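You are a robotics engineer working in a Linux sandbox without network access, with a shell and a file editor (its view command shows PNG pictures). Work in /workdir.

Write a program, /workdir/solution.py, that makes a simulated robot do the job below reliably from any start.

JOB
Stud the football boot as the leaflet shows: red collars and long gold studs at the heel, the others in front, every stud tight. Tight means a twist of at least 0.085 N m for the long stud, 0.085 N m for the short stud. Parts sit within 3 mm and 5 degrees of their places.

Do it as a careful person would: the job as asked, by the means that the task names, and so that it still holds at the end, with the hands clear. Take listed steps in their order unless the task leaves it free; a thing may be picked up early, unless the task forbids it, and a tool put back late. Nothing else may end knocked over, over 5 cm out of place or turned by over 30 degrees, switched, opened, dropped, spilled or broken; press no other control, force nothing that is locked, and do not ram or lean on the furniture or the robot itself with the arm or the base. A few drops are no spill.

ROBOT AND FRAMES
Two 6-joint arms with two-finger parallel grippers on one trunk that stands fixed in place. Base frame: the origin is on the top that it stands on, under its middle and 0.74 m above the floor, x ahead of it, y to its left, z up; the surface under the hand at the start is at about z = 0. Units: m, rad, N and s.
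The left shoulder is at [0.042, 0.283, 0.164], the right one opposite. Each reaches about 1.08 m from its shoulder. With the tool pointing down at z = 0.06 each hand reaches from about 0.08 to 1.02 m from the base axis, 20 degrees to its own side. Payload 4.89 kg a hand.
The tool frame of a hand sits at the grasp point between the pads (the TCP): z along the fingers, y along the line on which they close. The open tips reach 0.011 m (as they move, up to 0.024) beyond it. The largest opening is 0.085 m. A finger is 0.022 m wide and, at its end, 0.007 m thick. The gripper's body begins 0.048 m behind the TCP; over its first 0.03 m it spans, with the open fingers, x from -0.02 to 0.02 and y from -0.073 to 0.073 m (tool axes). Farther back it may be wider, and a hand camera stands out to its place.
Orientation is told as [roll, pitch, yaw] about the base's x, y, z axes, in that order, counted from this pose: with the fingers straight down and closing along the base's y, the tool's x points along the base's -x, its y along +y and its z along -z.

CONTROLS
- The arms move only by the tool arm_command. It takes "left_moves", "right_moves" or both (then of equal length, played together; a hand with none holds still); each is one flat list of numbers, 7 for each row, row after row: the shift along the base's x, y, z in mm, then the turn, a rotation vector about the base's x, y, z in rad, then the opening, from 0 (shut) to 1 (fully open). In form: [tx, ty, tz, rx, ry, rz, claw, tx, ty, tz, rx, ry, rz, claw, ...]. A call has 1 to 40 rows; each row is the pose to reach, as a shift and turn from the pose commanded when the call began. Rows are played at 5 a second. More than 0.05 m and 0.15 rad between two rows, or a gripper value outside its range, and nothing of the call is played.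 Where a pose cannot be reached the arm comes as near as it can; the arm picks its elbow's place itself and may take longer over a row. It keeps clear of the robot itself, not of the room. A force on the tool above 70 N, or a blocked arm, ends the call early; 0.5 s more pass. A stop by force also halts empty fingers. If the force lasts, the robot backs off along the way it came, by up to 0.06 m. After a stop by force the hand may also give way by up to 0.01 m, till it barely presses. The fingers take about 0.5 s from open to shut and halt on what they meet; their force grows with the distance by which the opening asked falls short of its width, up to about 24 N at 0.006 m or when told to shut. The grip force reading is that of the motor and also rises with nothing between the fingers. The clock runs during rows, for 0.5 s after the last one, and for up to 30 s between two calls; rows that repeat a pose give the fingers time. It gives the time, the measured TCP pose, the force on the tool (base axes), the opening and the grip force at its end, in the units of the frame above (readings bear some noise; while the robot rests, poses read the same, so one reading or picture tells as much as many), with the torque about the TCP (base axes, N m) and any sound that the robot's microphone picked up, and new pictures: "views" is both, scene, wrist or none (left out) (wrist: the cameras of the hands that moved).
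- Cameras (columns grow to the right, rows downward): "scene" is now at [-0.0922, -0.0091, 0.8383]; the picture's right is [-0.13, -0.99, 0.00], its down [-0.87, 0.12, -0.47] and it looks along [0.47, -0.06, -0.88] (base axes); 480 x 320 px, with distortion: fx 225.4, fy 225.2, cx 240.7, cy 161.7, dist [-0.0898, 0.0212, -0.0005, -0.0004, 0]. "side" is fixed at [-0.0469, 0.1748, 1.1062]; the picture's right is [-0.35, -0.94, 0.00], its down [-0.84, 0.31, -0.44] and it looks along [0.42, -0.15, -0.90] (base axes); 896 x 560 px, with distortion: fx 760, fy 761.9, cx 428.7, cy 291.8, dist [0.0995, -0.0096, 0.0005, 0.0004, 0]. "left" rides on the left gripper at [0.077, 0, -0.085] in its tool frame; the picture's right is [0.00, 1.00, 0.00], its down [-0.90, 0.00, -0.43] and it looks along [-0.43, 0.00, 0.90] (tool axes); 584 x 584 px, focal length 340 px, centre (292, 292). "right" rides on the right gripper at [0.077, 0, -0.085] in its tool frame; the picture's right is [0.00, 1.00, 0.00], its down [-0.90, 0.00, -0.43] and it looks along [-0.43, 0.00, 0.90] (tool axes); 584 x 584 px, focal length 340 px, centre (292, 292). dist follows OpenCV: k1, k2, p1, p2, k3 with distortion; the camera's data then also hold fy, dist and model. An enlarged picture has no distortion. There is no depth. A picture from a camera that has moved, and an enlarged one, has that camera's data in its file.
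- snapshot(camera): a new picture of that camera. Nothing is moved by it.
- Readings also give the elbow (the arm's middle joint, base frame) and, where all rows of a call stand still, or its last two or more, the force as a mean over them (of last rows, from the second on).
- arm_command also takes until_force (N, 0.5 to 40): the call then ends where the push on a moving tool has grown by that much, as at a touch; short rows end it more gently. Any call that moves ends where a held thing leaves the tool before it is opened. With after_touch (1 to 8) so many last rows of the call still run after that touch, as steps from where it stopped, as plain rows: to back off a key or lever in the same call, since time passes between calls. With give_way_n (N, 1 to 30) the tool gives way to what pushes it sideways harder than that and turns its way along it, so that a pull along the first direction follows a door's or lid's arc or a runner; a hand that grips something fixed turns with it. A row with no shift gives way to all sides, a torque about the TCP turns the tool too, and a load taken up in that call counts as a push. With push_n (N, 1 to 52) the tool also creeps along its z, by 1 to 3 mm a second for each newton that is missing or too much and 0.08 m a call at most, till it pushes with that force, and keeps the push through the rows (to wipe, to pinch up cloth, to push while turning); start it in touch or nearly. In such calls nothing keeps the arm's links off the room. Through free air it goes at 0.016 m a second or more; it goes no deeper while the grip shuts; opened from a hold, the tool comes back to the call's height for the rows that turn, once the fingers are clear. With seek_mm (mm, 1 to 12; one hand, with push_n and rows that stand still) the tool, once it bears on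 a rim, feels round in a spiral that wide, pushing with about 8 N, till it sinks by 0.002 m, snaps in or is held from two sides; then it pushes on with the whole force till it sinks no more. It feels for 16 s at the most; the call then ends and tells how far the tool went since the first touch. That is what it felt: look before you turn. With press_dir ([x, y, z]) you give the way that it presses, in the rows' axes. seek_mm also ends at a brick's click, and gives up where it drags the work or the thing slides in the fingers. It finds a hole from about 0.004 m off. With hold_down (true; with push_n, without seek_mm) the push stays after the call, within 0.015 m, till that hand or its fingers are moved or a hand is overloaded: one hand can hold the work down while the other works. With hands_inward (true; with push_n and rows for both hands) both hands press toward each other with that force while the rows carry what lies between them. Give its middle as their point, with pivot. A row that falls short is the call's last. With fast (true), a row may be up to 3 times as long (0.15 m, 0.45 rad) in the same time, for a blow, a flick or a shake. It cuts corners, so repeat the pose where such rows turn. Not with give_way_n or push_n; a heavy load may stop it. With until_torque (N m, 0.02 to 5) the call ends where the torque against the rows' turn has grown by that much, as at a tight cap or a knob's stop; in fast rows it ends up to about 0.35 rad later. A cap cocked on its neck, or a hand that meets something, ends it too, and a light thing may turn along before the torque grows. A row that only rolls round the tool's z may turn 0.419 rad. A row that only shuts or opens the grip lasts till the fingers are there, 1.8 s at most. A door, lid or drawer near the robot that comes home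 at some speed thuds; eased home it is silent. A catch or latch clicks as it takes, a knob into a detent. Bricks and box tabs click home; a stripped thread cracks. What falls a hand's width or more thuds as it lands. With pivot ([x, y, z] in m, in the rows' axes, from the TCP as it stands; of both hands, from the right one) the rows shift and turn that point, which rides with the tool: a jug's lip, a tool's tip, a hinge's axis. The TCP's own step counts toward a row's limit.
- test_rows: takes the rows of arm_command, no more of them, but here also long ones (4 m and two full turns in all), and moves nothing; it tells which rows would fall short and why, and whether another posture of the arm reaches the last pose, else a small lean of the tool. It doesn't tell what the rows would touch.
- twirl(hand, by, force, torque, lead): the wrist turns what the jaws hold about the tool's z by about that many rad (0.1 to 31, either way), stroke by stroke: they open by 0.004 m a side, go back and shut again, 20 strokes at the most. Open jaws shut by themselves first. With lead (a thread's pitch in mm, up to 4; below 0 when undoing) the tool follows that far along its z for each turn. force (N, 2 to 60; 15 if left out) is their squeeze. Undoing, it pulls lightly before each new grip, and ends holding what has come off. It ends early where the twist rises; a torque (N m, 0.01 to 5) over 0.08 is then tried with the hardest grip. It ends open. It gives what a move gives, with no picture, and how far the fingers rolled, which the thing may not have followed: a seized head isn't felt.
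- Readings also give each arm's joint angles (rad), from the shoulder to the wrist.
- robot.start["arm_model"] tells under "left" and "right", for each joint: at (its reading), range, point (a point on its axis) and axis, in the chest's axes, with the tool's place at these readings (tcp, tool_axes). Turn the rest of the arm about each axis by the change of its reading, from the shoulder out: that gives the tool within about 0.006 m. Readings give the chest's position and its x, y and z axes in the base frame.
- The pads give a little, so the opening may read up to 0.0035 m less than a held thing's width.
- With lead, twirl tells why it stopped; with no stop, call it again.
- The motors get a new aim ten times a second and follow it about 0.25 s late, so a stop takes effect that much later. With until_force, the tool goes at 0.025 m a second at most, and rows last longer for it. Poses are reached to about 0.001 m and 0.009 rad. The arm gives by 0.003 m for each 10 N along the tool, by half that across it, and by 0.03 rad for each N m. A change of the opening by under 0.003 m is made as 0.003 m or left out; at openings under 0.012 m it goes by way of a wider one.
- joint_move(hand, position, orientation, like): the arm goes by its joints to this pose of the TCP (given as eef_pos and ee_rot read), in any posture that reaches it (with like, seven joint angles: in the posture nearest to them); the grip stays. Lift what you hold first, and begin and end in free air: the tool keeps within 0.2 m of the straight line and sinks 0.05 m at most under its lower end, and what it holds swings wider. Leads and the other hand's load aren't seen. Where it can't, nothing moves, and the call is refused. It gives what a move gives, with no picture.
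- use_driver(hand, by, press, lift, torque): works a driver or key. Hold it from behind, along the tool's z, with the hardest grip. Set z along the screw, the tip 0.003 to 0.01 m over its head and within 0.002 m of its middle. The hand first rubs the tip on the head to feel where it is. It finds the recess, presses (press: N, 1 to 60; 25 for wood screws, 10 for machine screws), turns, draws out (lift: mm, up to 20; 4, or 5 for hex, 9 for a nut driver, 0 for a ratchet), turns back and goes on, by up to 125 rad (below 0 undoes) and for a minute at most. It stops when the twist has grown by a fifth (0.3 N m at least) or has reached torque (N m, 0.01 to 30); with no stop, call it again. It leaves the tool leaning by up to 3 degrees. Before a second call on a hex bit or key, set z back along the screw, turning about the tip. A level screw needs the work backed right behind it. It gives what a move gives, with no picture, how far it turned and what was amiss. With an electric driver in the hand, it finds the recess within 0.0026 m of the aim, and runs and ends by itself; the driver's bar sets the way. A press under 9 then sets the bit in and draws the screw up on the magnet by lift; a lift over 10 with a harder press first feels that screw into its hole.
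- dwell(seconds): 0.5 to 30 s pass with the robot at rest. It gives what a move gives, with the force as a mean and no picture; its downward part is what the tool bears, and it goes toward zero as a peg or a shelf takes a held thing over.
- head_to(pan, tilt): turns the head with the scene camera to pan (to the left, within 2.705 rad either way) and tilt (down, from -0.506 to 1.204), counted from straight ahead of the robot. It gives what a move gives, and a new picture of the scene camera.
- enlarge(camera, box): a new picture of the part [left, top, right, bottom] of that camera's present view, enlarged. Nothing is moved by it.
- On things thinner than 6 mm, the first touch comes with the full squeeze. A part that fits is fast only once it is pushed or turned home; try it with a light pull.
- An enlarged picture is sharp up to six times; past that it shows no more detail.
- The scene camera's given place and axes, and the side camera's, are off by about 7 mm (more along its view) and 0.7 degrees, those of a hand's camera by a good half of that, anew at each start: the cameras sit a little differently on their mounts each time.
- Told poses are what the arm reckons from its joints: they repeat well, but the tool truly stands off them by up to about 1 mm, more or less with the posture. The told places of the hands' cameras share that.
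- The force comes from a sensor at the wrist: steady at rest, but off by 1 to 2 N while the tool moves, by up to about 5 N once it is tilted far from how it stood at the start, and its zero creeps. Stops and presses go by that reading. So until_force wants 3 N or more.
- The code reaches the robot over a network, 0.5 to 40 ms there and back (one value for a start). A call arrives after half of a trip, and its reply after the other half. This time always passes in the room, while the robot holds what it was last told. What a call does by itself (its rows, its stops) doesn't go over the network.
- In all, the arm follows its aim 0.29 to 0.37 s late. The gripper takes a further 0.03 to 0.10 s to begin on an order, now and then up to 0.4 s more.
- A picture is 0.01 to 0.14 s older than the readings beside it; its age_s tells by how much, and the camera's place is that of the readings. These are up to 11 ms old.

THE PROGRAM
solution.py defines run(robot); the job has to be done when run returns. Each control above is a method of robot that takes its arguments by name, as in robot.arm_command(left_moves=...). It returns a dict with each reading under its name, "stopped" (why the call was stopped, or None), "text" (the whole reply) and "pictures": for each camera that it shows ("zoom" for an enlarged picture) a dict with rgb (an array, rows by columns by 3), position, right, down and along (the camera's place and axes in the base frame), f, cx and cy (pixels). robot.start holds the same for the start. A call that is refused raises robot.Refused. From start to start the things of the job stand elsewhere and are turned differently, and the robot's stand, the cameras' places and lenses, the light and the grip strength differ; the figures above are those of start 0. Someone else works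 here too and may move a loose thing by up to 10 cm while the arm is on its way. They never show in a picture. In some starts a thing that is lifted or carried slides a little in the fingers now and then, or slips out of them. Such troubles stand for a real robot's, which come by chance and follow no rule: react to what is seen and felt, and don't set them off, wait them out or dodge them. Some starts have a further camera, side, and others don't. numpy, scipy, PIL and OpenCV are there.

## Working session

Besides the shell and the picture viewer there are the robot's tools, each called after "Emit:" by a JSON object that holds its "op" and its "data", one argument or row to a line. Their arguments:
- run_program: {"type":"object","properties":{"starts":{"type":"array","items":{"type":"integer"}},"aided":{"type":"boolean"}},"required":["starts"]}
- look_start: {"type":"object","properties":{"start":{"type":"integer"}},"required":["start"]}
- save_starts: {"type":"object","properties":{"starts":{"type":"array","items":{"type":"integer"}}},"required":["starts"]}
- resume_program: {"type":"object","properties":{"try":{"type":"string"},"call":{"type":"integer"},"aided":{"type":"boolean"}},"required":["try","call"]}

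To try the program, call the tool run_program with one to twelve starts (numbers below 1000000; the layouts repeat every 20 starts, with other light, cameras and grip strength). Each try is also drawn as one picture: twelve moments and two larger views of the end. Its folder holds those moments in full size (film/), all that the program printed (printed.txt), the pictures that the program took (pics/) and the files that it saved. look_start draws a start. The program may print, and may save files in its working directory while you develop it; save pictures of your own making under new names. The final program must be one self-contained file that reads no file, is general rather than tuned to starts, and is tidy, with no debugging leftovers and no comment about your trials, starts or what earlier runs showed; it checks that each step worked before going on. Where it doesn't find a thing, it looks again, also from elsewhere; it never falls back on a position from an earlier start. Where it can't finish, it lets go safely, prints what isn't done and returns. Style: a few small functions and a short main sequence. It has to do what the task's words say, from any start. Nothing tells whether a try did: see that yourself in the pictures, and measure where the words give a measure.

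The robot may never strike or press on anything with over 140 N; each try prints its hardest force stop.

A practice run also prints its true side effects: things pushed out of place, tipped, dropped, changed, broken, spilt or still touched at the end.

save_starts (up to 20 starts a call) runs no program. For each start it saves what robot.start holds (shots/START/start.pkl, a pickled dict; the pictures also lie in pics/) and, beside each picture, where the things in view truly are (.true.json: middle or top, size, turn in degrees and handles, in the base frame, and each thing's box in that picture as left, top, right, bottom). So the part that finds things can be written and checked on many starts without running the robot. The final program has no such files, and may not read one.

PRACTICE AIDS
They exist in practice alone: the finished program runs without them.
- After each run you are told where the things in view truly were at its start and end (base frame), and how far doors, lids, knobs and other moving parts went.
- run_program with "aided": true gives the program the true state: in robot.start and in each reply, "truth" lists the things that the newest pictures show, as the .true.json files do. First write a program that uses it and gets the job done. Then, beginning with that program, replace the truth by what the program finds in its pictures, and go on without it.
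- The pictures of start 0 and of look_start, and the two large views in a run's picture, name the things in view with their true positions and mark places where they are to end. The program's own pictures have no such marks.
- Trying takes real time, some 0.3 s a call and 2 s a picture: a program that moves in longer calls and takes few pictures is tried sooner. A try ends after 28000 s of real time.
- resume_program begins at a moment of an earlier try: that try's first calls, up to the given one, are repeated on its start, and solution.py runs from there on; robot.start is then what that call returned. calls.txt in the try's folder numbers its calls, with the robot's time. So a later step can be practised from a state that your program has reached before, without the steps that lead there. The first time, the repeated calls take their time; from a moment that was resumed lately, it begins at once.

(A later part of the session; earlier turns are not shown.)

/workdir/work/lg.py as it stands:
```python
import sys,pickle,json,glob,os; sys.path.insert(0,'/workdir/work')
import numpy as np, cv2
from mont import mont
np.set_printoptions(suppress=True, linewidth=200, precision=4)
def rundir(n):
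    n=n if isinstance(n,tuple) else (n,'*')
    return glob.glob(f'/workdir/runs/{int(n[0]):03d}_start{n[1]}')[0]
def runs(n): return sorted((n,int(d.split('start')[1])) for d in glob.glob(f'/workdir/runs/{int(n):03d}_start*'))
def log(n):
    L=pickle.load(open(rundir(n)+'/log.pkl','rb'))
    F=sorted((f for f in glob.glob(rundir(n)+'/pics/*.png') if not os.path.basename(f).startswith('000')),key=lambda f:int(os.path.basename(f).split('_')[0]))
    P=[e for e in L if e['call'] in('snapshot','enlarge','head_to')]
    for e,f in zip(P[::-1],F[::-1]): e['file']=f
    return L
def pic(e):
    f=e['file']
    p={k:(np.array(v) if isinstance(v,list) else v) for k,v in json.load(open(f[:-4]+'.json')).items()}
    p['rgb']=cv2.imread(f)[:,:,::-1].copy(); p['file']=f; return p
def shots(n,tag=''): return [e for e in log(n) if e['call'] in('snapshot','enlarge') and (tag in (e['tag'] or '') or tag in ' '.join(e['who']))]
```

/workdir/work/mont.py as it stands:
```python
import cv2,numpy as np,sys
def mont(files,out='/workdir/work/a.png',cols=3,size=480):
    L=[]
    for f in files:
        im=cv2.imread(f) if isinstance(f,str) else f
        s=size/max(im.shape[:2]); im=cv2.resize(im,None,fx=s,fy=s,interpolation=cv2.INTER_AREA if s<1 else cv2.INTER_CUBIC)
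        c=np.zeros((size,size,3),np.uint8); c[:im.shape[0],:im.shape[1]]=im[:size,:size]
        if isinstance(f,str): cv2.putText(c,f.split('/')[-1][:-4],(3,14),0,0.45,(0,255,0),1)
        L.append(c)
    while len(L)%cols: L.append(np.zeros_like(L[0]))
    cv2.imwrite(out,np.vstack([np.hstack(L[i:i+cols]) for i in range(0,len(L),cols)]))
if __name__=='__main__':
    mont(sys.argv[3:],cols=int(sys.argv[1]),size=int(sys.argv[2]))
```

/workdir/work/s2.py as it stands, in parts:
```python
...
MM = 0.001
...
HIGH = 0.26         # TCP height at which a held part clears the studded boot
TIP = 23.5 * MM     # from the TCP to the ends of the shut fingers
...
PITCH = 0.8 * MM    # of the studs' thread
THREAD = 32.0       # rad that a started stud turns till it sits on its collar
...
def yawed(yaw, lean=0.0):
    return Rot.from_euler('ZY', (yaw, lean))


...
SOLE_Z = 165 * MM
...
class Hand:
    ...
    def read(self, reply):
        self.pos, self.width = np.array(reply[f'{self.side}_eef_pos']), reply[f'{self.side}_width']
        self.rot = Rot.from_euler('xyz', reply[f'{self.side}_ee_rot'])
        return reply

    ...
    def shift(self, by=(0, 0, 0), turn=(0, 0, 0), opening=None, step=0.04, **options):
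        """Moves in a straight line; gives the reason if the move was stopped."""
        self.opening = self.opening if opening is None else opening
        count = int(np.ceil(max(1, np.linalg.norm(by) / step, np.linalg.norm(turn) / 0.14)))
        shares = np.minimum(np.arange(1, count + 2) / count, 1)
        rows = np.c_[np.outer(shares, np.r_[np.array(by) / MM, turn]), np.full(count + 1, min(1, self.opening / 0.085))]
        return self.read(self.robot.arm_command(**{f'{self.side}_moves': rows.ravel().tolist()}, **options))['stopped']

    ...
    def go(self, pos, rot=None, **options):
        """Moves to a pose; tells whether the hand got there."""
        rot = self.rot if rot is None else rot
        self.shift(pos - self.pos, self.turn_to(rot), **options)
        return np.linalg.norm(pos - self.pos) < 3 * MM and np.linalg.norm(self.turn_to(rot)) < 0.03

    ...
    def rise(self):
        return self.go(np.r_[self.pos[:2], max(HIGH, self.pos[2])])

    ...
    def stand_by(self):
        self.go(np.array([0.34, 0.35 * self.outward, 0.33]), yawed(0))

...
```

Emit:
{"op": "run_program", "data": {
  "starts": [7400,7401,7402,7403,7404,7405,7406,7407,7408,7409]
}}

```text
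start 7400: the program ran to its end; ended at 1377 s after 394 calls; force stops 0; side effects: none; picture: runs/027_start7400/film.png
truly, at the start (base frame, m): football boot middle [0.306, -0.011, 0.086], turned -74.0 degrees; red stud collar middle [0.31, 0.272, 0.014], turned -91.0 degrees; red stud collar middle [0.249, 0.183, 0.014], turned -91.0 degrees; yellow stud collar middle [0.25, 0.273, 0.014], turned -91.0 degrees; yellow stud collar middle [0.25, 0.228, 0.014], turned -91.0 degrees; yellow stud collar middle [0.31, 0.227, 0.014], turned -91.0 degrees; yellow stud collar middle [0.309, 0.182, 0.014], turned -91.0 degrees; long stud middle [0.26, -0.289, 0.025], turned -87.0 degrees; long stud middle [0.322, -0.331, 0.025], turned -87.0 degrees; short stud middle [0.258, -0.244, 0.023], turned -87.0 degrees; short stud middle [0.318, -0.241, 0.023], turned -87.0 degrees; short stud middle [0.32, -0.286, 0.023], turned -87.0 degrees; short stud middle [0.262, -0.333, 0.023], turned -87.0 degrees; boot leaflet middle [0.514, 0.36, 0.133], turned -91.0 degrees; stud board middle [0.29, -0.287, 0.01], turned -87.0 degrees; collar board middle [0.28, 0.228, 0.005], turned -91.0 degrees
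truly, at the end (base frame, m): football boot middle [0.306, -0.013, 0.086], turned -75.0 degrees; red stud collar middle [0.26, 0.076, 0.169], turned -91.0 degrees; red stud collar middle [0.3, 0.087, 0.169], turned -61.0 degrees; yellow stud collar middle [0.342, -0.034, 0.169], turned -90.0 degrees; yellow stud collar middle [0.35, -0.089, 0.169], turned -91.0 degrees; yellow stud collar middle [0.287, -0.049, 0.169], turned -92.0 degrees; yellow stud collar middle [0.308, -0.101, 0.169], turned -121.0 degrees; long stud middle [0.301, 0.087, 0.178], turned 84.0 degrees; long stud middle [0.26, 0.076, 0.178], turned 90.0 degrees; short stud middle [0.35, -0.089, 0.176], turned 88.0 degrees; short stud middle [0.307, -0.101, 0.176], turned 85.0 degrees; short stud middle [0.342, -0.034, 0.176], turned 86.0 degrees; short stud middle [0.286, -0.05, 0.176], turned 92.0 degrees

start 7401: the program ran to its end; ended at 1400 s after 417 calls; force stops 0; side effects: none; picture: runs/027_start7401/film.png
truly, at the start (base frame, m): football boot middle [0.352, 0.093, 0.086], turned -82.0 degrees; red stud collar middle [0.348, 0.377, 0.014], turned -171.0 degrees; red stud collar middle [0.324, 0.275, 0.014], turned -49.0 degrees; yellow stud collar middle [0.305, 0.375, 0.014], turned -90.0 degrees; yellow stud collar middle [0.305, 0.33, 0.014], turned -90.0 degrees; yellow stud collar middle [0.365, 0.33, 0.014], turned -90.0 degrees; yellow stud collar middle [0.365, 0.285, 0.014], turned -90.0 degrees; long stud middle [0.309, -0.192, 0.025], turned -88.0 degrees; long stud middle [0.371, -0.235, 0.025], turned -88.0 degrees; short stud middle [0.308, -0.147, 0.023], turned -88.0 degrees; short stud middle [0.368, -0.145, 0.023], turned -88.0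 degrees; short stud middle [0.369, -0.19, 0.023], turned -88.0 degrees; short stud middle [0.311, -0.237, 0.023], turned -88.0 degrees; boot leaflet middle [0.57, 0.38, 0.133], turned -91.0 degrees; stud board middle [0.339, -0.191, 0.01], turned -88.0 degrees; collar board middle [0.335, 0.33, 0.005], turned -90.0 degrees
truly, at the end (base frame, m): football boot middle [0.353, 0.091, 0.086], turned -82.0 degrees; red stud collar middle [0.319, 0.186, 0.169], turned -149.0 degrees; red stud collar middle [0.361, 0.192, 0.169], turned -110.0 degrees; yellow stud collar middle [0.386, 0.01, 0.169], turned -67.0 degrees; yellow stud collar middle [0.386, 0.066, 0.169], turned -91.0 degrees; yellow stud collar middle [0.343, 0.005, 0.169], turned -91.0 degrees; yellow stud collar middle [0.328, 0.058, 0.169], turned -97.0 degrees; long stud middle [0.319, 0.186, 0.178], turned 92.0 degrees; long stud middle [0.361, 0.191, 0.178], turned 86.0 degrees; short stud middle [0.386, 0.01, 0.176], turned 86.0 degrees; short stud middle [0.342, 0.004, 0.176], turned 85.0 degrees; short stud middle [0.385, 0.065, 0.176], turned 85.0 degrees; short stud middle [0.328, 0.058, 0.176], turned 85.0 degrees
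red collar for socket 2: it is no longer where it was seen
yellow collar for socket 4: it slipped out

start 7402: the program ran to its end; ended at 1373 s after 394 calls; force stops 0; side effects: none; picture: runs/027_start7402/film.png
truly, at the start (base frame, m): football boot middle [0.284, 0.022, 0.086], turned -98.0 degrees; red stud collar middle [0.315, 0.325, 0.014], turned -90.0 degrees; red stud collar middle [0.255, 0.235, 0.014], turned -90.0 degrees; yellow stud collar middle [0.255, 0.325, 0.014], turned -90.0 degrees; yellow stud collar middle [0.243, 0.273, 0.014], turned -169.0 degrees; yellow stud collar middle [0.315, 0.28, 0.014], turned -90.0 degrees; yellow stud collar middle [0.315, 0.235, 0.014], turned -90.0 degrees; long stud middle [0.248, -0.238, 0.025], turned -91.0 degrees; long stud middle [0.307, -0.283, 0.025], turned -91.0 degrees; short stud middle [0.248, -0.193, 0.023], turned -91.0 degrees; short stud middle [0.308, -0.193, 0.023], turned -91.0 degrees; short stud middle [0.308, -0.238, 0.023], turned -91.0 degrees; short stud middle [0.247, -0.283, 0.023], turned -91.0 degrees; boot leaflet middle [0.493, 0.335, 0.133], turned -97.0 degrees; stud board middle [0.278, -0.238, 0.01], turned -91.0 degrees; yellow duster middle [0.372, -0.478, 0.022], its own corners [[0.342, -0.524, 0.001], [0.257, -0.465, 0.001], [0.408, -0.506, 0.052], [0.43, -0.561, 0.001]], 20% lying open
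truly, at the end (base frame, m): football boot middle [0.284, 0.02, 0.086], turned -98.0 degrees; red stud collar middle [0.318, 0.114, 0.169], turned -90.0 degrees; red stud collar middle [0.277, 0.12, 0.169], turned -90.0 degrees; yellow stud collar middle [0.251, -0.061, 0.169], turned -90.0 degrees; yellow stud collar middle [0.309, -0.014, 0.169], turned -170.0 degrees; yellow stud collar middle [0.252, -0.006, 0.169], turned -91.0 degrees; yellow stud collar middle [0.295, -0.067, 0.169], turned -120.0 degrees; long stud middle [0.318, 0.114, 0.178], turned 87.0 degrees; long stud middle [0.277, 0.12, 0.178], turned 86.0 degrees; short stud middle [0.295, -0.067, 0.176], turned 85.0 degrees; short stud middle [0.309, -0.014, 0.176], turned 86.0 degrees; short stud middle [0.251, -0.061, 0.176], turned 86.0 degrees; short stud middle [0.252, -0.006, 0.176], turned 86.0 degrees

start 7403: the program ran to its end; ended at 1340 s after 392 calls; force stops 0; side effects: none; picture: runs/027_start7403/film.png
truly, at the start (base frame, m): football boot middle [0.287, 0.008, 0.086], turned 157.0 degrees; red stud collar middle [0.317, 0.306, 0.014], turned -95.0 degrees; red stud collar middle [0.249, 0.222, 0.014], turned -95.0 degrees; yellow stud collar middle [0.257, 0.312, 0.014], turned -95.0 degrees; yellow stud collar middle [0.253, 0.267, 0.014], turned -95.0 degrees; yellow stud collar middle [0.313, 0.262, 0.014], turned -95.0 degrees; yellow stud collar middle [0.308, 0.217, 0.014], turned -95.0 degrees; long stud middle [0.259, -0.219, 0.025], turned -84.0 degrees; long stud middle [0.323, -0.258, 0.025], turned -84.0 degrees; short stud middle [0.254, -0.175, 0.023], turned -84.0 degrees; short stud middle [0.314, -0.169, 0.023], turned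 -84.0 degrees; short stud middle [0.319, -0.214, 0.023], turned -84.0 degrees; short stud middle [0.263, -0.264, 0.023], turned -84.0 degrees; boot leaflet middle [0.488, 0.351, 0.133], turned -88.0 degrees; stud board middle [0.289, -0.217, 0.01], turned -84.0 degrees
truly, at the end (base frame, m): football boot middle [0.286, 0.007, 0.086], turned 157.0 degrees; red stud collar middle [0.384, -0.013, 0.169], turned -96.0 degrees; red stud collar middle [0.368, -0.052, 0.169], turned -96.0 degrees; yellow stud collar middle [0.247, -0.008, 0.169], turned -79.0 degrees; yellow stud collar middle [0.27, 0.045, 0.169], turned -118.0 degrees; yellow stud collar middle [0.2, 0.019, 0.169], turned -118.0 degrees; yellow stud collar middle [0.216, 0.06, 0.169], turned -96.0 degrees; long stud middle [0.384, -0.013, 0.178], turned 86.0 degrees; long stud middle [0.368, -0.051, 0.178], turned 86.0 degrees; short stud middle [0.247, -0.008, 0.176], turned 86.0 degrees; short stud middle [0.199, 0.02, 0.176], turned 86.0 degrees; short stud middle [0.27, 0.045, 0.176], turned 85.0 degrees; short stud middle [0.217, 0.06, 0.176], turned 83.0 degrees

start 7404: the program ran to its end; ended at 1371 s after 396 calls; force stops 0; side effects: none; picture: runs/027_start7404/film.png
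truly, at the start (base frame, m): football boot middle [0.275, 0.132, 0.086], turned -74.0 degrees; red stud collar middle [0.312, 0.441, 0.014], turned -4.0 degrees; red stud collar middle [0.255, 0.335, 0.014], turned -90.0 degrees; yellow stud collar middle [0.255, 0.425, 0.014], turned -90.0 degrees; yellow stud collar middle [0.255, 0.38, 0.014], turned -90.0 degrees; yellow stud collar middle [0.301, 0.373, 0.014], turned -25.0 degrees; yellow stud collar middle [0.315, 0.335, 0.014], turned -90.0 degrees; long stud middle [0.257, -0.112, 0.025], turned -97.0 degrees; long stud middle [0.311, -0.164, 0.025], turned -97.0 degrees; short stud middle [0.263, -0.068, 0.023], turned -97.0 degrees; short stud middle [0.322, -0.075, 0.023], turned -97.0 degrees; short stud middle [0.317, -0.12, 0.023], turned -97.0 degrees; short stud middle [0.251, -0.157, 0.023], turned -97.0 degrees; stud board middle [0.287, -0.116, 0.01], turned -97.0 degrees
truly, at the end (base frame, m): football boot middle [0.276, 0.13, 0.086], turned -74.0 degrees; red stud collar middle [0.228, 0.218, 0.169], turned -2.0 degrees; red stud collar middle [0.27, 0.23, 0.169], turned -120.0 degrees; yellow stud collar middle [0.312, 0.109, 0.169], turned -91.0 degrees; yellow stud collar middle [0.257, 0.093, 0.169], turned -90.0 degrees; yellow stud collar middle [0.278, 0.042, 0.169], turned -26.0 degrees; yellow stud collar middle [0.321, 0.054, 0.169], turned -90.0 degrees; long stud middle [0.229, 0.218, 0.178], turned 94.0 degrees; long stud middle [0.269, 0.23, 0.178], turned 85.0 degrees; short stud middle [0.321, 0.054, 0.176], turned 25.0 degrees; short stud middle [0.312, 0.109, 0.176], turned 25.0 degrees; short stud middle [0.256, 0.093, 0.176], turned 86.0 degrees; short stud middle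 [0.278, 0.042, 0.176], turned 94.0 degrees

start 7405: the program ran to its end; ended at 1435 s after 408 calls; force stops 0; side effects: none; picture: runs/027_start7405/film.png
truly, at the start (base frame, m): football boot middle [0.208, 0.033, 0.086], turned -128.0 degrees; red stud collar middle [0.265, 0.325, 0.014], turned -90.0 degrees; red stud collar middle [0.205, 0.235, 0.014], turned -90.0 degrees; yellow stud collar middle [0.194, 0.344, 0.014], turned -46.0 degrees; yellow stud collar middle [0.205, 0.28, 0.014], turned -90.0 degrees; yellow stud collar middle [0.265, 0.28, 0.014], turned -90.0 degrees; yellow stud collar middle [0.263, 0.219, 0.014], turned -94.0 degrees; long stud middle [0.211, -0.238, 0.025], turned -90.0 degrees; long stud middle [0.271, -0.283, 0.025], turned -90.0 degrees; short stud middle [0.212, -0.193, 0.023], turned -90.0 degrees; short stud middle [0.272, -0.193, 0.023], turned -90.0 degrees; short stud middle [0.271, -0.238, 0.023], turned -90.0 degrees; short stud middle [0.211, -0.283, 0.023], turned -90.0 degrees; boot leaflet middle [0.464, 0.374, 0.133], turned -90.0 degrees
truly, at the end (base frame, m): football boot middle [0.208, 0.032, 0.086], turned -128.0 degrees; red stud collar middle [0.284, 0.097, 0.169], turned -58.0 degrees; red stud collar middle [0.251, 0.123, 0.169], turned -91.0 degrees; yellow stud collar middle [0.139, -0.021, 0.169], turned -32.0 degrees; yellow stud collar middle [0.213, -0.009, 0.169], turned -61.0 degrees; yellow stud collar middle [0.167, 0.026, 0.169], turned -90.0 degrees; yellow stud collar middle [0.173, -0.048, 0.169], turned -64.0 degrees; long stud middle [0.284, 0.097, 0.178], turned 85.0 degrees; long stud middle [0.251, 0.123, 0.178], turned 79.0 degrees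; short stud middle [0.173, -0.049, 0.176], turned 86.0 degrees; short stud middle [0.166, 0.026, 0.176], turned 83.0 degrees; short stud middle [0.138, -0.022, 0.176], turned 86.0 degrees; short stud middle [0.212, -0.009, 0.176], turned 26.0 degrees
red collar for socket 1: it is no longer where it was seen

start 7406: the program ran to its end; ended at 1422 s after 392 calls; force stops 0; side effects: none; picture: runs/027_start7406/film.png
truly, at the start (base frame, m): football boot middle [0.301, -0.006, 0.086], turned -87.0 degrees; red stud collar middle [0.31, 0.329, 0.014], turned -92.0 degrees; red stud collar middle [0.248, 0.241, 0.014], turned -92.0 degrees; yellow stud collar middle [0.25, 0.331, 0.014], turned -92.0 degrees; yellow stud collar middle [0.249, 0.286, 0.014], turned -92.0 degrees; yellow stud collar middle [0.309, 0.284, 0.014], turned -92.0 degrees; yellow stud collar middle [0.308, 0.239, 0.014], turned -92.0 degrees; long stud middle [0.25, -0.245, 0.025], turned -84.0 degrees; long stud middle [0.314, -0.284, 0.025], turned -84.0 degrees; short stud middle [0.246, -0.201, 0.023], turned -84.0 degrees; short stud middle [0.305, -0.195, 0.023], turned -84.0 degrees; short stud middle [0.31, -0.239, 0.023], turned -84.0 degrees; short stud middle [0.255, -0.29, 0.023], turned -84.0 degrees; boot leaflet middle [0.516, 0.339, 0.133], turned -87.0 degrees
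truly, at the end (base frame, m): football boot middle [0.301, -0.008, 0.086], turned -87.0 degrees; red stud collar middle [0.275, 0.089, 0.169], turned -93.0 degrees; red stud collar middle [0.317, 0.092, 0.169], turned -92.0 degrees; yellow stud collar middle [0.284, -0.093, 0.169], turned -91.0 degrees; yellow stud collar middle [0.328, -0.091, 0.169], turned -92.0 degrees; yellow stud collar middle [0.331, -0.036, 0.169], turned -92.0 degrees; yellow stud collar middle [0.274, -0.039, 0.169], turned -92.0 degrees; long stud middle [0.274, 0.089, 0.178], turned 80.0 degrees; long stud middle [0.316, 0.091, 0.178], turned 79.0 degrees; short stud middle [0.331, -0.036, 0.176], turned 87.0 degrees; short stud middle [0.327, -0.091, 0.176], turned 27.0 degrees; short stud middle [0.283, -0.094, 0.176], turned 85.0 degrees; short stud middle [0.273, -0.039, 0.176], turned 69.0 degrees

start 7407: the program ran to its end; ended at 1372 s after 395 calls; force stops 0; side effects: none; picture: runs/027_start7407/film.png
truly, at the start (base frame, m): football boot middle [0.357, 0.09, 0.086], turned -1.0 degrees; red stud collar middle [0.364, 0.3, 0.014], turned -89.0 degrees; red stud collar middle [0.306, 0.21, 0.014], turned -89.0 degrees; yellow stud collar middle [0.312, 0.304, 0.014], turned 56.0 degrees; yellow stud collar middle [0.305, 0.255, 0.014], turned -89.0 degrees; yellow stud collar middle [0.365, 0.255, 0.014], turned -89.0 degrees; yellow stud collar middle [0.366, 0.21, 0.014], turned -89.0 degrees; long stud middle [0.296, -0.219, 0.025], turned -90.0 degrees; long stud middle [0.356, -0.264, 0.025], turned -90.0 degrees; short stud middle [0.296, -0.174, 0.023], turned -90.0 degrees; short stud middle [0.356, -0.174, 0.023], turned -90.0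 degrees; short stud middle [0.356, -0.219, 0.023], turned -90.0 degrees; short stud middle [0.296, -0.264, 0.023], turned -90.0 degrees; boot leaflet middle [0.568, 0.398, 0.133], turned -92.0 degrees; collar board middle [0.335, 0.255, 0.005], turned -89.0 degrees; stud board middle [0.326, -0.219, 0.01], turned -90.0 degrees
truly, at the end (base frame, m): football boot middle [0.357, 0.088, 0.086], turned -2.0 degrees; red stud collar middle [0.259, 0.112, 0.169], turned -90.0 degrees; red stud collar middle [0.259, 0.07, 0.169], turned -89.0 degrees; yellow stud collar middle [0.441, 0.064, 0.169], turned 55.0 degrees; yellow stud collar middle [0.387, 0.116, 0.169], turned -73.0 degrees; yellow stud collar middle [0.386, 0.058, 0.169], turned -90.0 degrees; yellow stud collar middle [0.442, 0.108, 0.169], turned -61.0 degrees; long stud middle [0.258, 0.07, 0.178], turned 83.0 degrees; long stud middle [0.26, 0.112, 0.178], turned 85.0 degrees; short stud middle [0.388, 0.116, 0.176], turned 82.0 degrees; short stud middle [0.386, 0.058, 0.176], turned 84.0 degrees; short stud middle [0.442, 0.108, 0.176], turned 85.0 degrees; short stud middle [0.441, 0.064, 0.176], turned 53.0 degrees

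start 7408: the program ran to its end; ended at 1374 s after 396 calls; force stops 0; side effects: none; picture: runs/027_start7408/film.png
truly, at the start (base frame, m): football boot middle [0.308, 0.009, 0.086], turned 167.0 degrees; red stud collar middle [0.349, 0.283, 0.014], turned -108.0 degrees; red stud collar middle [0.315, 0.185, 0.014], turned 159.0 degrees; yellow stud collar middle [0.303, 0.267, 0.014], turned -91.0 degrees; yellow stud collar middle [0.302, 0.222, 0.014], turned -91.0 degrees; yellow stud collar middle [0.362, 0.221, 0.014], turned -91.0 degrees; yellow stud collar middle [0.361, 0.176, 0.014], turned -91.0 degrees; long stud middle [0.305, -0.268, 0.025], turned -90.0 degrees; long stud middle [0.364, -0.314, 0.025], turned -90.0 degrees; short stud middle [0.305, -0.223, 0.023], turned -90.0 degrees; short stud middle [0.365, -0.224, 0.023], turned -90.0 degrees; short stud middle [0.365, -0.269, 0.023], turned -90.0 degrees; short stud middle [0.304, -0.313, 0.023], turned -90.0 degrees; boot leaflet middle [0.571, 0.339, 0.133], turned -90.0 degrees; stud board middle [0.335, -0.269, 0.01], turned -90.0 degrees; collar board middle [0.332, 0.221, 0.005], turned -91.0 degrees
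truly, at the end (base frame, m): football boot middle [0.306, 0.009, 0.086], turned 167.0 degrees; red stud collar middle [0.406, 0.008, 0.169], turned -109.0 degrees; red stud collar middle [0.397, -0.033, 0.169], turned 174.0 degrees; yellow stud collar middle [0.219, 0.006, 0.169], turned -91.0 degrees; yellow stud collar middle [0.283, 0.043, 0.169], turned -92.0 degrees; yellow stud collar middle [0.229, 0.049, 0.169], turned -91.0 degrees; yellow stud collar middle [0.271, -0.013, 0.169], turned -91.0 degrees; long stud middle [0.397, -0.034, 0.178], turned 87.0 degrees; long stud middle [0.406, 0.007, 0.178], turned 96.0 degrees; short stud middle [0.283, 0.043, 0.176], turned 85.0 degrees; short stud middle [0.228, 0.049, 0.176], turned 85.0 degrees; short stud middle [0.218, 0.006, 0.176], turned 85.0 degrees; short stud middle [0.27, -0.013, 0.176], turned 86.0 degrees

start 7409: the program ran to its end; ended at 1368 s after 398 calls; force stops 0; side effects: none; picture: runs/027_start7409/film.png
truly, at the start (base frame, m): football boot middle [0.237, -0.023, 0.086], turned -95.0 degrees; red stud collar middle [0.259, 0.279, 0.014], turned -86.0 degrees; red stud collar middle [0.206, 0.184, 0.014], turned -86.0 degrees; yellow stud collar middle [0.199, 0.274, 0.014], turned -86.0 degrees; yellow stud collar middle [0.202, 0.229, 0.014], turned -86.0 degrees; yellow stud collar middle [0.258, 0.241, 0.014], turned 34.0 degrees; yellow stud collar middle [0.265, 0.189, 0.014], turned -86.0 degrees; long stud middle [0.257, -0.312, 0.025], turned -96.0 degrees; short stud middle [0.207, -0.217, 0.023], turned -96.0 degrees; short stud middle [0.266, -0.223, 0.023], turned -96.0 degrees; short stud middle [0.262, -0.268, 0.023], turned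 -96.0 degrees; short stud middle [0.197, -0.306, 0.023], turned -96.0 degrees; boot leaflet middle [0.448, 0.345, 0.133], turned -91.0 degrees
truly, at the end (base frame, m): football boot middle [0.236, -0.025, 0.086], turned -95.0 degrees; red stud collar middle [0.224, 0.074, 0.169], turned -86.0 degrees; red stud collar middle [0.266, 0.07, 0.169], turned -73.0 degrees; yellow stud collar middle [0.205, -0.052, 0.169], turned -82.0 degrees; yellow stud collar middle [0.207, -0.108, 0.169], turned -86.0 degrees; yellow stud collar middle [0.263, -0.058, 0.169], turned 34.0 degrees; yellow stud collar middle [0.251, -0.112, 0.169], turned -115.0 degrees; long stud middle [0.266, 0.07, 0.178], turned 34.0 degrees; long stud middle [0.224, 0.074, 0.178], turned 86.0 degrees; short stud middle [0.251, -0.112, 0.176], turned 145.0 degrees; short stud middle [0.207, -0.108, 0.176], turned 85.0 degrees; short stud middle [0.263, -0.058, 0.176], turned 87.0 degrees; short stud middle [0.205, -0.053, 0.176], turned 23.0 degrees
```

```bash
cd /workdir; cat work/probe.py; tail -3 runs/027_start7408/calls.txt; tail -2 runs/027_start7404/calls.txt; ls runs/027_start7401/pics | grep png | sed -n 38,62p | tr '\n' ' '
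```

```text
_tighten = tighten
def tighten(hand, socket):
    ok = _tighten(hand, socket)
    def yaw():
        hand.look()
        T = [t for t in hand.robot.truth if t['name'] in ('long stud', 'short stud') and np.linalg.norm(np.array(t['centre']) - socket) < 0.02]
        return T[0]['yaw'] if T else None
    y0, zero = yaw(), hand.robot.last['right_torque'][2]
    hand.shift(opening=0)
    a = [hand.robot.last['right_torque'][2], hand.width]
    for i in range(2):
        a.append(hand.read(hand.robot.arm_command(right_moves=[0, 0, 0, 0, 0, -0.06, 0]))['right_torque'][2])
    hand.shift(opening=0.024)
    print('   probe', ok, y0, yaw(), zero, a)
    return ok
394 1366.9 s arm_command
395 1369.9 s arm_command
396 1373.8 s arm_command
395 1366.5 s arm_command
396 1370.5 s arm_command
148_zoom.png 156_zoom.png 174_right.png 175_zoom.png 179_zoom.png 183_zoom.png 191_zoom.png 211_left.png 212_zoom.png 216_zoom.png 220_zoom.png 228_zoom.png 234_zoom.png 237_left.png 238_zoom.png 242_zoom.png 247_zoom.png 253_left.png 254_zoom.png 258_zoom.png 262_zoom.png 269_zoom.png 276_zoom.png 279_left.png 280_zoom.png 
```

```bash
cd /workdir; a=runs/027_start7401/pics; b=runs/027_start7405/pics; ls $b | grep png | sed -n 20,28p | tr '\n' ' '; ls $a | grep png | sed -n 26,33p | tr '\n' ' '; sed -n 247,253p runs/027_start7401/calls.txt; python3 work/mont.py 5 300 $a/{237_left,247_zoom,253_left,254_zoom,262_zoom}.png $(ls $a/*.png | sed -n 26,30p) $(ls $b/*.png | sed -n 20,24p)
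cat > work/probe2.py <<'E'


# ---- probe: how much twist does each stud of a finished boot resist before it turns on? ----
def run(robot):
    start = robot.start
    fake = dict(start)
    if 'arm_model' not in fake:
        fake['arm_model'] = {s: {'point': [[0.042, y, 0]]} for s, y in (('left', .283), ('right', -.283))}
    class R:
        start = fake
        def __getattr__(s, n): return getattr(robot, n)
    hand = Hand(R(), 'right')
    def studs():
        T = robot.snapshot(camera='right')['truth']
        return [t for t in T if t['name'] in ('long stud', 'short stud')]
    hand.stand_by()
    boot = [t for t in robot.snapshot(camera='scene')['truth'] if t['name'] == 'football boot'][0]['centre']
    hand.go(np.r_[boot[:2], 0.36], yawed(0))
    S = studs()
    print([(t['name'], t['centre'], t['yaw']) for t in S])
    for t in S:
        c = np.array(t['centre']); y = (np.radians(t['yaw']) + np.pi / 6) % (np.pi / 3) - np.pi / 6 + FLAT
        hand.go(np.r_[c[:2], HIGH], yawed(y), opening=0.024)
        hand.go(np.r_[c[:2], SOLE_Z + 15 * MM - THREAD / (2 * np.pi) * PITCH + TIP], yawed(y), until_force=8)
        def yaw():
            T = [u for u in studs() if np.linalg.norm(np.array(u['centre']) - c) < 0.01]
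            return T[0]['yaw'] if T else None
        zero = hand.read(robot.dwell(seconds=0.5))['right_torque'][2]
        hand.shift(opening=0)
        row = [t['name'], 'yaw', yaw(), 'width', hand.width]
        for i in range(8):
            r = hand.read(robot.arm_command(right_moves=[0, 0, 0, 0, 0, -0.03, 0] * 2))
            row.append((round(r['right_torque'][2] - zero, 3), yaw()))
        print(*row)
        hand.shift(opening=0.024)
        hand.rise()
FLAT = 0.0
E
cat work/s2.py work/probe2.py > solution.py
```

```text
065_left.png 066_zoom.png 072_zoom.png 075_left.png 076_zoom.png 082_zoom.png 086_zoom.png 095_zoom.png 101_zoom.png 097_left.png 098_zoom.png 103_zoom.png 106_left.png 107_zoom.png 112_zoom.png 116_zoom.png 124_zoom.png 247 626.6 s arm_command
248 626.7 s enlarge
249 627.7 s arm_command
250 629.5 s arm_command
251 630.5 s arm_command
252 630.5 s enlarge
253 631.8 s arm_command
```

View /workdir/work/a.png

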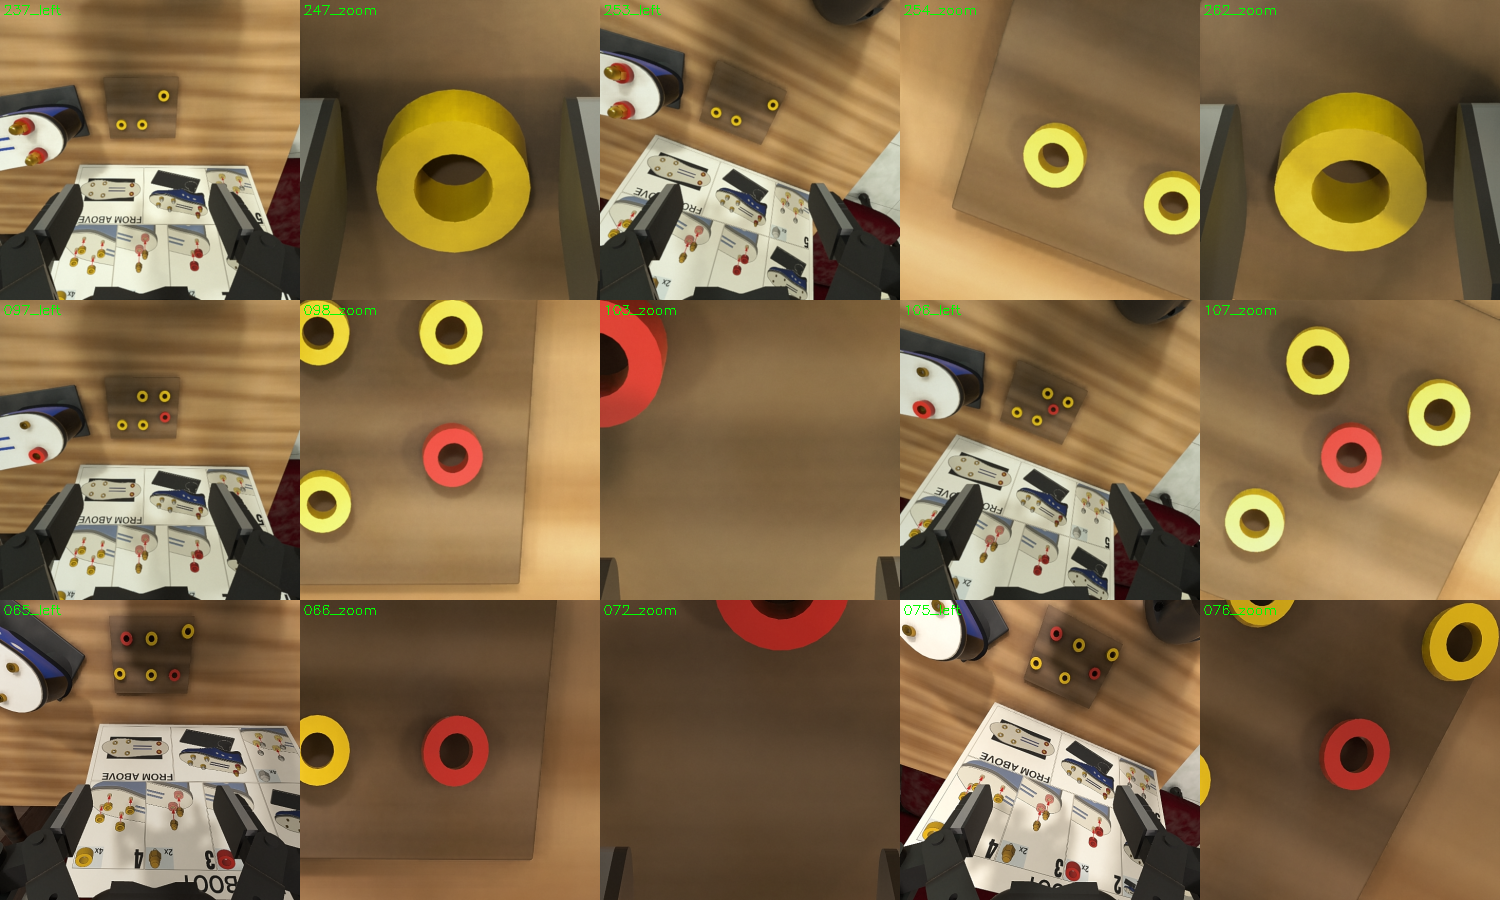

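Emit:
{"op": "resume_program", "data": {
  "try": "027_start7408",
  "call": 396,
  "aided": true
}}

```text
start 7408: the program ran to its end; ended at 1488 s after 143 calls; force stops 0; side effects: none; picture: runs/028_start7408/film.png
truly, at the start (base frame, m): football boot middle [0.308, 0.009, 0.086], turned 167.0 degrees; red stud collar middle [0.349, 0.283, 0.014], turned -108.0 degrees; red stud collar middle [0.315, 0.185, 0.014], turned 159.0 degrees; yellow stud collar middle [0.303, 0.267, 0.014], turned -91.0 degrees; yellow stud collar middle [0.302, 0.222, 0.014], turned -91.0 degrees; yellow stud collar middle [0.362, 0.221, 0.014], turned -91.0 degrees; yellow stud collar middle [0.361, 0.176, 0.014], turned -91.0 degrees; long stud middle [0.305, -0.268, 0.025], turned -90.0 degrees; long stud middle [0.364, -0.314, 0.025], turned -90.0 degrees; short stud middle [0.305, -0.223, 0.023], turned -90.0 degrees; short stud middle [0.365, -0.224, 0.023], turned -90.0 degrees; short stud middle [0.365, -0.269, 0.023], turned -90.0 degrees; short stud middle [0.304, -0.313, 0.023], turned -90.0 degrees; boot leaflet middle [0.571, 0.339, 0.133], turned -90.0 degrees; stud board middle [0.335, -0.269, 0.01], turned -90.0 degrees; collar board middle [0.332, 0.221, 0.005], turned -91.0 degrees
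truly, at the end (base frame, m): football boot middle [0.306, 0.008, 0.086], turned 167.0 degrees; red stud collar middle [0.406, 0.008, 0.169], turned -109.0 degrees; red stud collar middle [0.397, -0.034, 0.169], turned 174.0 degrees; yellow stud collar middle [0.219, 0.006, 0.169], turned -91.0 degrees; yellow stud collar middle [0.283, 0.043, 0.169], turned -92.0 degrees; yellow stud collar middle [0.228, 0.048, 0.169], turned -91.0 degrees; yellow stud collar middle [0.271, -0.013, 0.169], turned -91.0 degrees; long stud middle [0.397, -0.034, 0.178], turned 85.0 degrees; long stud middle [0.406, 0.007, 0.178], turned 92.0 degrees; short stud middle [0.283, 0.043, 0.176], turned 84.0 degrees; short stud middle [0.228, 0.048, 0.176], turned 83.0 degrees; short stud middle [0.218, 0.006, 0.176], turned 83.0 degrees; short stud middle [0.27, -0.013, 0.176], turned 85.0 degrees; collar board middle [0.332, 0.221, 0.005], turned -91.0 degrees; stud board middle [0.335, -0.269, 0.01], turned -90.0 degrees
[('long stud', [0.397, -0.034, 0.178], 87.0), ('long stud', [0.406, 0.007, 0.178], 96.0), ('short stud', [0.283, 0.043, 0.176], 85.0), ('short stud', [0.228, 0.049, 0.176], 85.0), ('short stud', [0.218, 0.006, 0.176], 85.0), ('short stud', [0.27, -0.013, 0.176], 86.0)]
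long stud yaw 87.0 width 0.0159 (0.15, 86.0) (0.05, 86.0) (0.04, 86.0) (0.08, 86.0) (0.14, 85.0) (0.08, 85.0) (0.06, 85.0) (0.06, 85.0)
long stud yaw 96.0 width 0.0159 (0.09, 95.0) (0.12, 93.0) (0.09, 93.0) (0.06, 93.0) (0.06, 92.0) (0.03, 92.0) (0.04, 92.0) (0.05, 92.0)
short stud yaw 85.0 width 0.0159 (0.06, 84.0) (0.08, 84.0) (0.08, 84.0) (0.07, 84.0) (0.08, 84.0) (0.08, 84.0) (0.03, 84.0) (0.06, 83.0)
short stud yaw 85.0 width 0.0159 (0.08, 84.0) (0.03, 84.0) (0.07, 84.0) (0.12, 84.0) (0.13, 84.0) (0.06, 83.0) (0.07, 83.0) (0.05, 83.0)
short stud yaw 85.0 width 0.0159 (0.07, 84.0) (0.05, 84.0) (0.1, 84.0) (0.18, 84.0) (0.0, 84.0) (0.14, 83.0) (0.09, 83.0) (0.03, 83.0)
short stud yaw 86.0 width 0.0159 (0.06, 86.0) (0.17, 86.0) (0.06, 86.0) (0.06, 85.0) (0.12, 85.0) (0.03, 85.0) (0.07, 85.0) (-0.01, 85.0)
```

```bash
cd /workdir; sed -i 's/^FLAT = 0.0/FLAT = np.pi \/ 6/' work/probe2.py; cat work/s2.py work/probe2.py > solution.py; tail -2 solution.py
```

```text
        hand.rise()
FLAT = np.pi / 6
```

Emit:
{"op": "resume_program", "data": {
  "try": "027_start7408",
  "call": 396,
  "aided": true
}}

```text
start 7408: the program ran to its end; ended at 1489 s after 143 calls; force stops 0; side effects: none; picture: runs/029_start7408/film.png
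truly, at the start (base frame, m): football boot middle [0.308, 0.009, 0.086], turned 167.0 degrees; red stud collar middle [0.349, 0.283, 0.014], turned -108.0 degrees; red stud collar middle [0.315, 0.185, 0.014], turned 159.0 degrees; yellow stud collar middle [0.303, 0.267, 0.014], turned -91.0 degrees; yellow stud collar middle [0.302, 0.222, 0.014], turned -91.0 degrees; yellow stud collar middle [0.362, 0.221, 0.014], turned -91.0 degrees; yellow stud collar middle [0.361, 0.176, 0.014], turned -91.0 degrees; long stud middle [0.305, -0.268, 0.025], turned -90.0 degrees; long stud middle [0.364, -0.314, 0.025], turned -90.0 degrees; short stud middle [0.305, -0.223, 0.023], turned -90.0 degrees; short stud middle [0.365, -0.224, 0.023], turned -90.0 degrees; short stud middle [0.365, -0.269, 0.023], turned -90.0 degrees; short stud middle [0.304, -0.313, 0.023], turned -90.0 degrees; boot leaflet middle [0.571, 0.339, 0.133], turned -90.0 degrees; stud board middle [0.335, -0.269, 0.01], turned -90.0 degrees; collar board middle [0.332, 0.221, 0.005], turned -91.0 degrees
truly, at the end (base frame, m): football boot middle [0.306, 0.008, 0.086], turned 167.0 degrees; red stud collar middle [0.406, 0.008, 0.169], turned -110.0 degrees; red stud collar middle [0.397, -0.033, 0.169], turned 174.0 degrees; yellow stud collar middle [0.219, 0.006, 0.169], turned -91.0 degrees; yellow stud collar middle [0.283, 0.043, 0.169], turned -92.0 degrees; yellow stud collar middle [0.229, 0.049, 0.169], turned -92.0 degrees; yellow stud collar middle [0.271, -0.013, 0.169], turned -92.0 degrees; long stud middle [0.397, -0.034, 0.178], turned 78.0 degrees; long stud middle [0.406, 0.007, 0.178], turned 85.0 degrees; short stud middle [0.283, 0.043, 0.176], turned 76.0 degrees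; short stud middle [0.228, 0.049, 0.176], turned 76.0 degrees; short stud middle [0.218, 0.006, 0.176], turned 76.0 degrees; short stud middle [0.27, -0.013, 0.176], turned 76.0 degrees; collar board middle [0.332, 0.221, 0.005], turned -91.0 degrees; stud board middle [0.335, -0.269, 0.01], turned -90.0 degrees
[('long stud', [0.397, -0.034, 0.178], 87.0), ('long stud', [0.406, 0.007, 0.178], 96.0), ('short stud', [0.283, 0.043, 0.176], 85.0), ('short stud', [0.228, 0.049, 0.176], 85.0), ('short stud', [0.218, 0.006, 0.176], 85.0), ('short stud', [0.27, -0.013, 0.176], 86.0)]
long stud yaw 87.0 width 0.014 (0.17, 86.0) (0.17, 86.0) (0.2, 84.0) (0.28, 83.0) (0.16, 82.0) (0.26, 80.0) (0.3, 79.0) (0.23, 78.0)
long stud yaw 96.0 width 0.014 (0.08, 95.0) (0.11, 93.0) (0.18, 92.0) (0.11, 91.0) (0.17, 89.0) (0.19, 88.0) (0.17, 86.0) (0.22, 85.0)
short stud yaw 85.0 width 0.014 (0.12, 84.0) (0.19, 84.0) (0.21, 83.0) (0.2, 81.0) (0.17, 80.0) (0.21, 79.0) (0.29, 77.0) (0.25, 76.0)
short stud yaw 85.0 width 0.014 (0.16, 84.0) (0.14, 84.0) (0.15, 83.0) (0.23, 81.0) (0.13, 80.0) (0.24, 79.0) (0.22, 77.0) (0.19, 76.0)
short stud yaw 85.0 width 0.014 (0.08, 85.0) (0.13, 84.0) (0.16, 83.0) (0.15, 81.0) (0.2, 80.0) (0.17, 79.0) (0.18, 77.0) (0.17, 76.0)
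short stud yaw 86.0 width 0.014 (0.16, 86.0) (0.23, 85.0) (0.24, 84.0) (0.23, 82.0) (0.19, 81.0) (0.13, 79.0) (0.24, 78.0) (0.22, 77.0)
```

```bash
cd /workdir; cp work/s2.py solution.py; python3 - <<'E'
import sys; sys.path.insert(0,'work')
from lg import *
for n in runs(22)+runs(23)+runs(18):
    L=log(n)
    t=np.array([e['reply']['right_torque'] for e in L if e['call']=='arm_command' and e['side']=='left' and 'right_torque' in e['reply']])
    print(n, 'resting right wrist: sd',(np.diff(t,axis=0).std(0)/2**.5).round(3),'mean',t.mean(0).round(3), end=' | ' )
    print()
L=log((22,200))
tw=[e for e in L if e['call']=='twirl']
print(tw[2]['reply']['text']); print({k:v for k,v in tw[2]['reply'].items() if k not in('text','truth')}.keys())
E
cat > work/probe3.py <<'E'


def run(robot):
    for s in (0.5, 2, 6):
        R = [robot.dwell(seconds=s) for _ in range(12)]
        print(s, [r['right_torque'][2] for r in R], np.std([r['right_torque'] for r in R], 0).round(3), np.std([r['right_force'] for r in R], 0).round(3))
    print(R[-1]['text'])
    R = [robot.arm_command(right_moves=[0, 0, 0, 0, 0, 0, 0.3] * 10) for _ in range(12)]
    print([r['right_torque'][2] for r in R])
E
cat work/s2.py work/probe3.py > solution.py
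```

```text
(22, 200) resting right wrist: sd [0.025 0.024 0.005] mean [-0.086 -0.007 -0.003] | 
(22, 201) resting right wrist: sd [0.025 0.025 0.005] mean [ 0.011  0.021 -0.001] | 
(22, 202) resting right wrist: sd [0.016 0.018 0.003] mean [-0.073  0.047  0.001] | 
(22, 203) resting right wrist: sd [0.028 0.019 0.006] mean [-0.072 -0.028 -0.009] | 
(22, 204) resting right wrist: sd [0.015 0.021 0.003] mean [-0.055 -0.044  0.007] | 
(22, 205) resting right wrist: sd [0.024 0.027 0.004] mean [-0.066 -0.     0.   ] | 
(22, 206) resting right wrist: sd [0.023 0.02  0.006] mean [ 0.004  0.041 -0.002] | 
(22, 207) resting right wrist: sd [0.021 0.02  0.006] mean [ 0.073 -0.031  0.02 ] | 
(22, 208) resting right wrist: sd [0.02  0.019 0.006] mean [0.005 0.042 0.006] | 
(22, 212) resting right wrist: sd [0.024 0.025 0.006] mean [-0.145  0.068 -0.004] | 
(22, 215) resting right wrist: sd [0.021 0.02  0.004] mean [-0.023  0.023  0.007] | 
(22, 219) resting right wrist: sd [0.016 0.019 0.006] mean [-0.035  0.014 -0.016] | 
(23, 25) resting right wrist: sd [0.025 0.025 0.004] mean [-0.014  0.083  0.007] | 
(23, 39) resting right wrist: sd [0.027 0.025 0.004] mean [ 0.055  0.006 -0.001] | 
(23, 200) resting right wrist: sd [0.026 0.024 0.005] mean [-0.032 -0.012 -0.001] | 
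(23, 213) resting right wrist: sd [0.021 0.019 0.005] mean [-0.077  0.019 -0.004] | 
(23, 215) resting right wrist: sd [0.017 0.017 0.005] mean [-0.028 -0.028  0.001] | 
(23, 217) resting right wrist: sd [0.021 0.022 0.005] mean [-0.083  0.013  0.013] | 
(23, 218) resting right wrist: sd [0.025 0.021 0.006] mean [-0.012  0.028  0.003] | 
(23, 219) resting right wrist: sd [0.019 0.02  0.007] mean [-0.096  0.07  -0.018] | 
(18, 24) resting right wrist: sd [0.015 0.017 0.007] mean [ 0.043  0.024 -0.028] | 
(18, 25) resting right wrist: sd [0.029 0.027 0.005] mean [0.011 0.005 0.01 ] | 
(18, 39) resting right wrist: sd [0.024 0.023 0.004] mean [ 0.103  0.06  -0.008] | 
(18, 41) resting right wrist: sd [0.02  0.02  0.005] mean [ 0.01   0.042 -0.006] | 
(18, 47) resting right wrist: sd [0.021 0.019 0.006] mean [-0.049  0.026 -0.007] | 
(18, 48) resting right wrist: sd [0.021 0.023 0.005] mean [-0.086 -0.013  0.009] | 
(18, 52) resting right wrist: sd [0.018 0.022 0.006] mean [-0.004  0.032  0.004] | 
(18, 53) resting right wrist: sd [0.016 0.019 0.003] mean [ 0.022  0.057 -0.011] | 
(18, 55) resting right wrist: sd [0.016 0.014 0.005] mean [-0.085 -0.017 -0.002] | 
(18, 57) resting right wrist: sd [0.015 0.016 0.005] mean [-0.06   0.055  0.008] | 
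(18, 58) resting right wrist: sd [0.02  0.025 0.005] mean [ 0.027  0.066 -0.   ] | 
(18, 63) resting right wrist: sd [0.025 0.029 0.005] mean [0.005 0.015 0.027] | 
t: 360.5
left_eef_pos: [0.2504, 0.8998, 0.4004]
left_ee_rot: [0.0, 0.001, -0.003]
left_force: [0.0, -0.5, 0.3]
left_mean force: [-0.09, -0.47, 0.34]
left_torque: [0.09, 0.0, 0.0]
left_width: 0.0312
left_finger_force: 0.1
left_joint angles: [-1.456, 0.024, 0.0, 1.41, 1.435, 1.573, -1.457]
left_elbow: [0.068, 0.429, 0.5889]
right_eef_pos: [0.3004, 0.0894, 0.2]
right_ee_rot: [0.0, -0.009, 0.874]
right_force: [-0.2, 0.7, 0.6]
right_mean force: [-0.16, 0.71, 0.69]
right_torque: [-0.09, -0.03, 0.0]
right_width: 0.0221
right_finger_force: 0.1
right_joint angles: [0.89, 0.187, 0.0, 1.751, 1.948, 1.571, 0.014]
right_elbow: [0.1038, -0.354, 0.5821]
chest position: [-0.0001, -0.0, 0.1641]
chest axes: [[1.0, 0.0, 0.0], [0.0, 1.0, 0.0], [0.0, 0.0, 1.0]]
head pan, tilt: [-0.23, 1.105]
fingers rolled: 8.273
strokes: 5
stopped: the twist at the wrist rose to the torque asked for
dict_keys(['stopped', 't', 'left_eef_pos', 'left_ee_rot', 'left_force', 'left_mean force', 'left_torque', 'left_width', 'left_finger_force', 'left_joint angles', 'left_elbow', 'right_eef_pos', 'right_ee_rot', 'right_force', 'right_mean force', 'right_torque', 'right_width', 'right_finger_force', 'right_joint angles', 'right_elbow', 'chest position', 'chest axes', 'head pan, tilt', 'fingers rolled', 'strokes'])
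```

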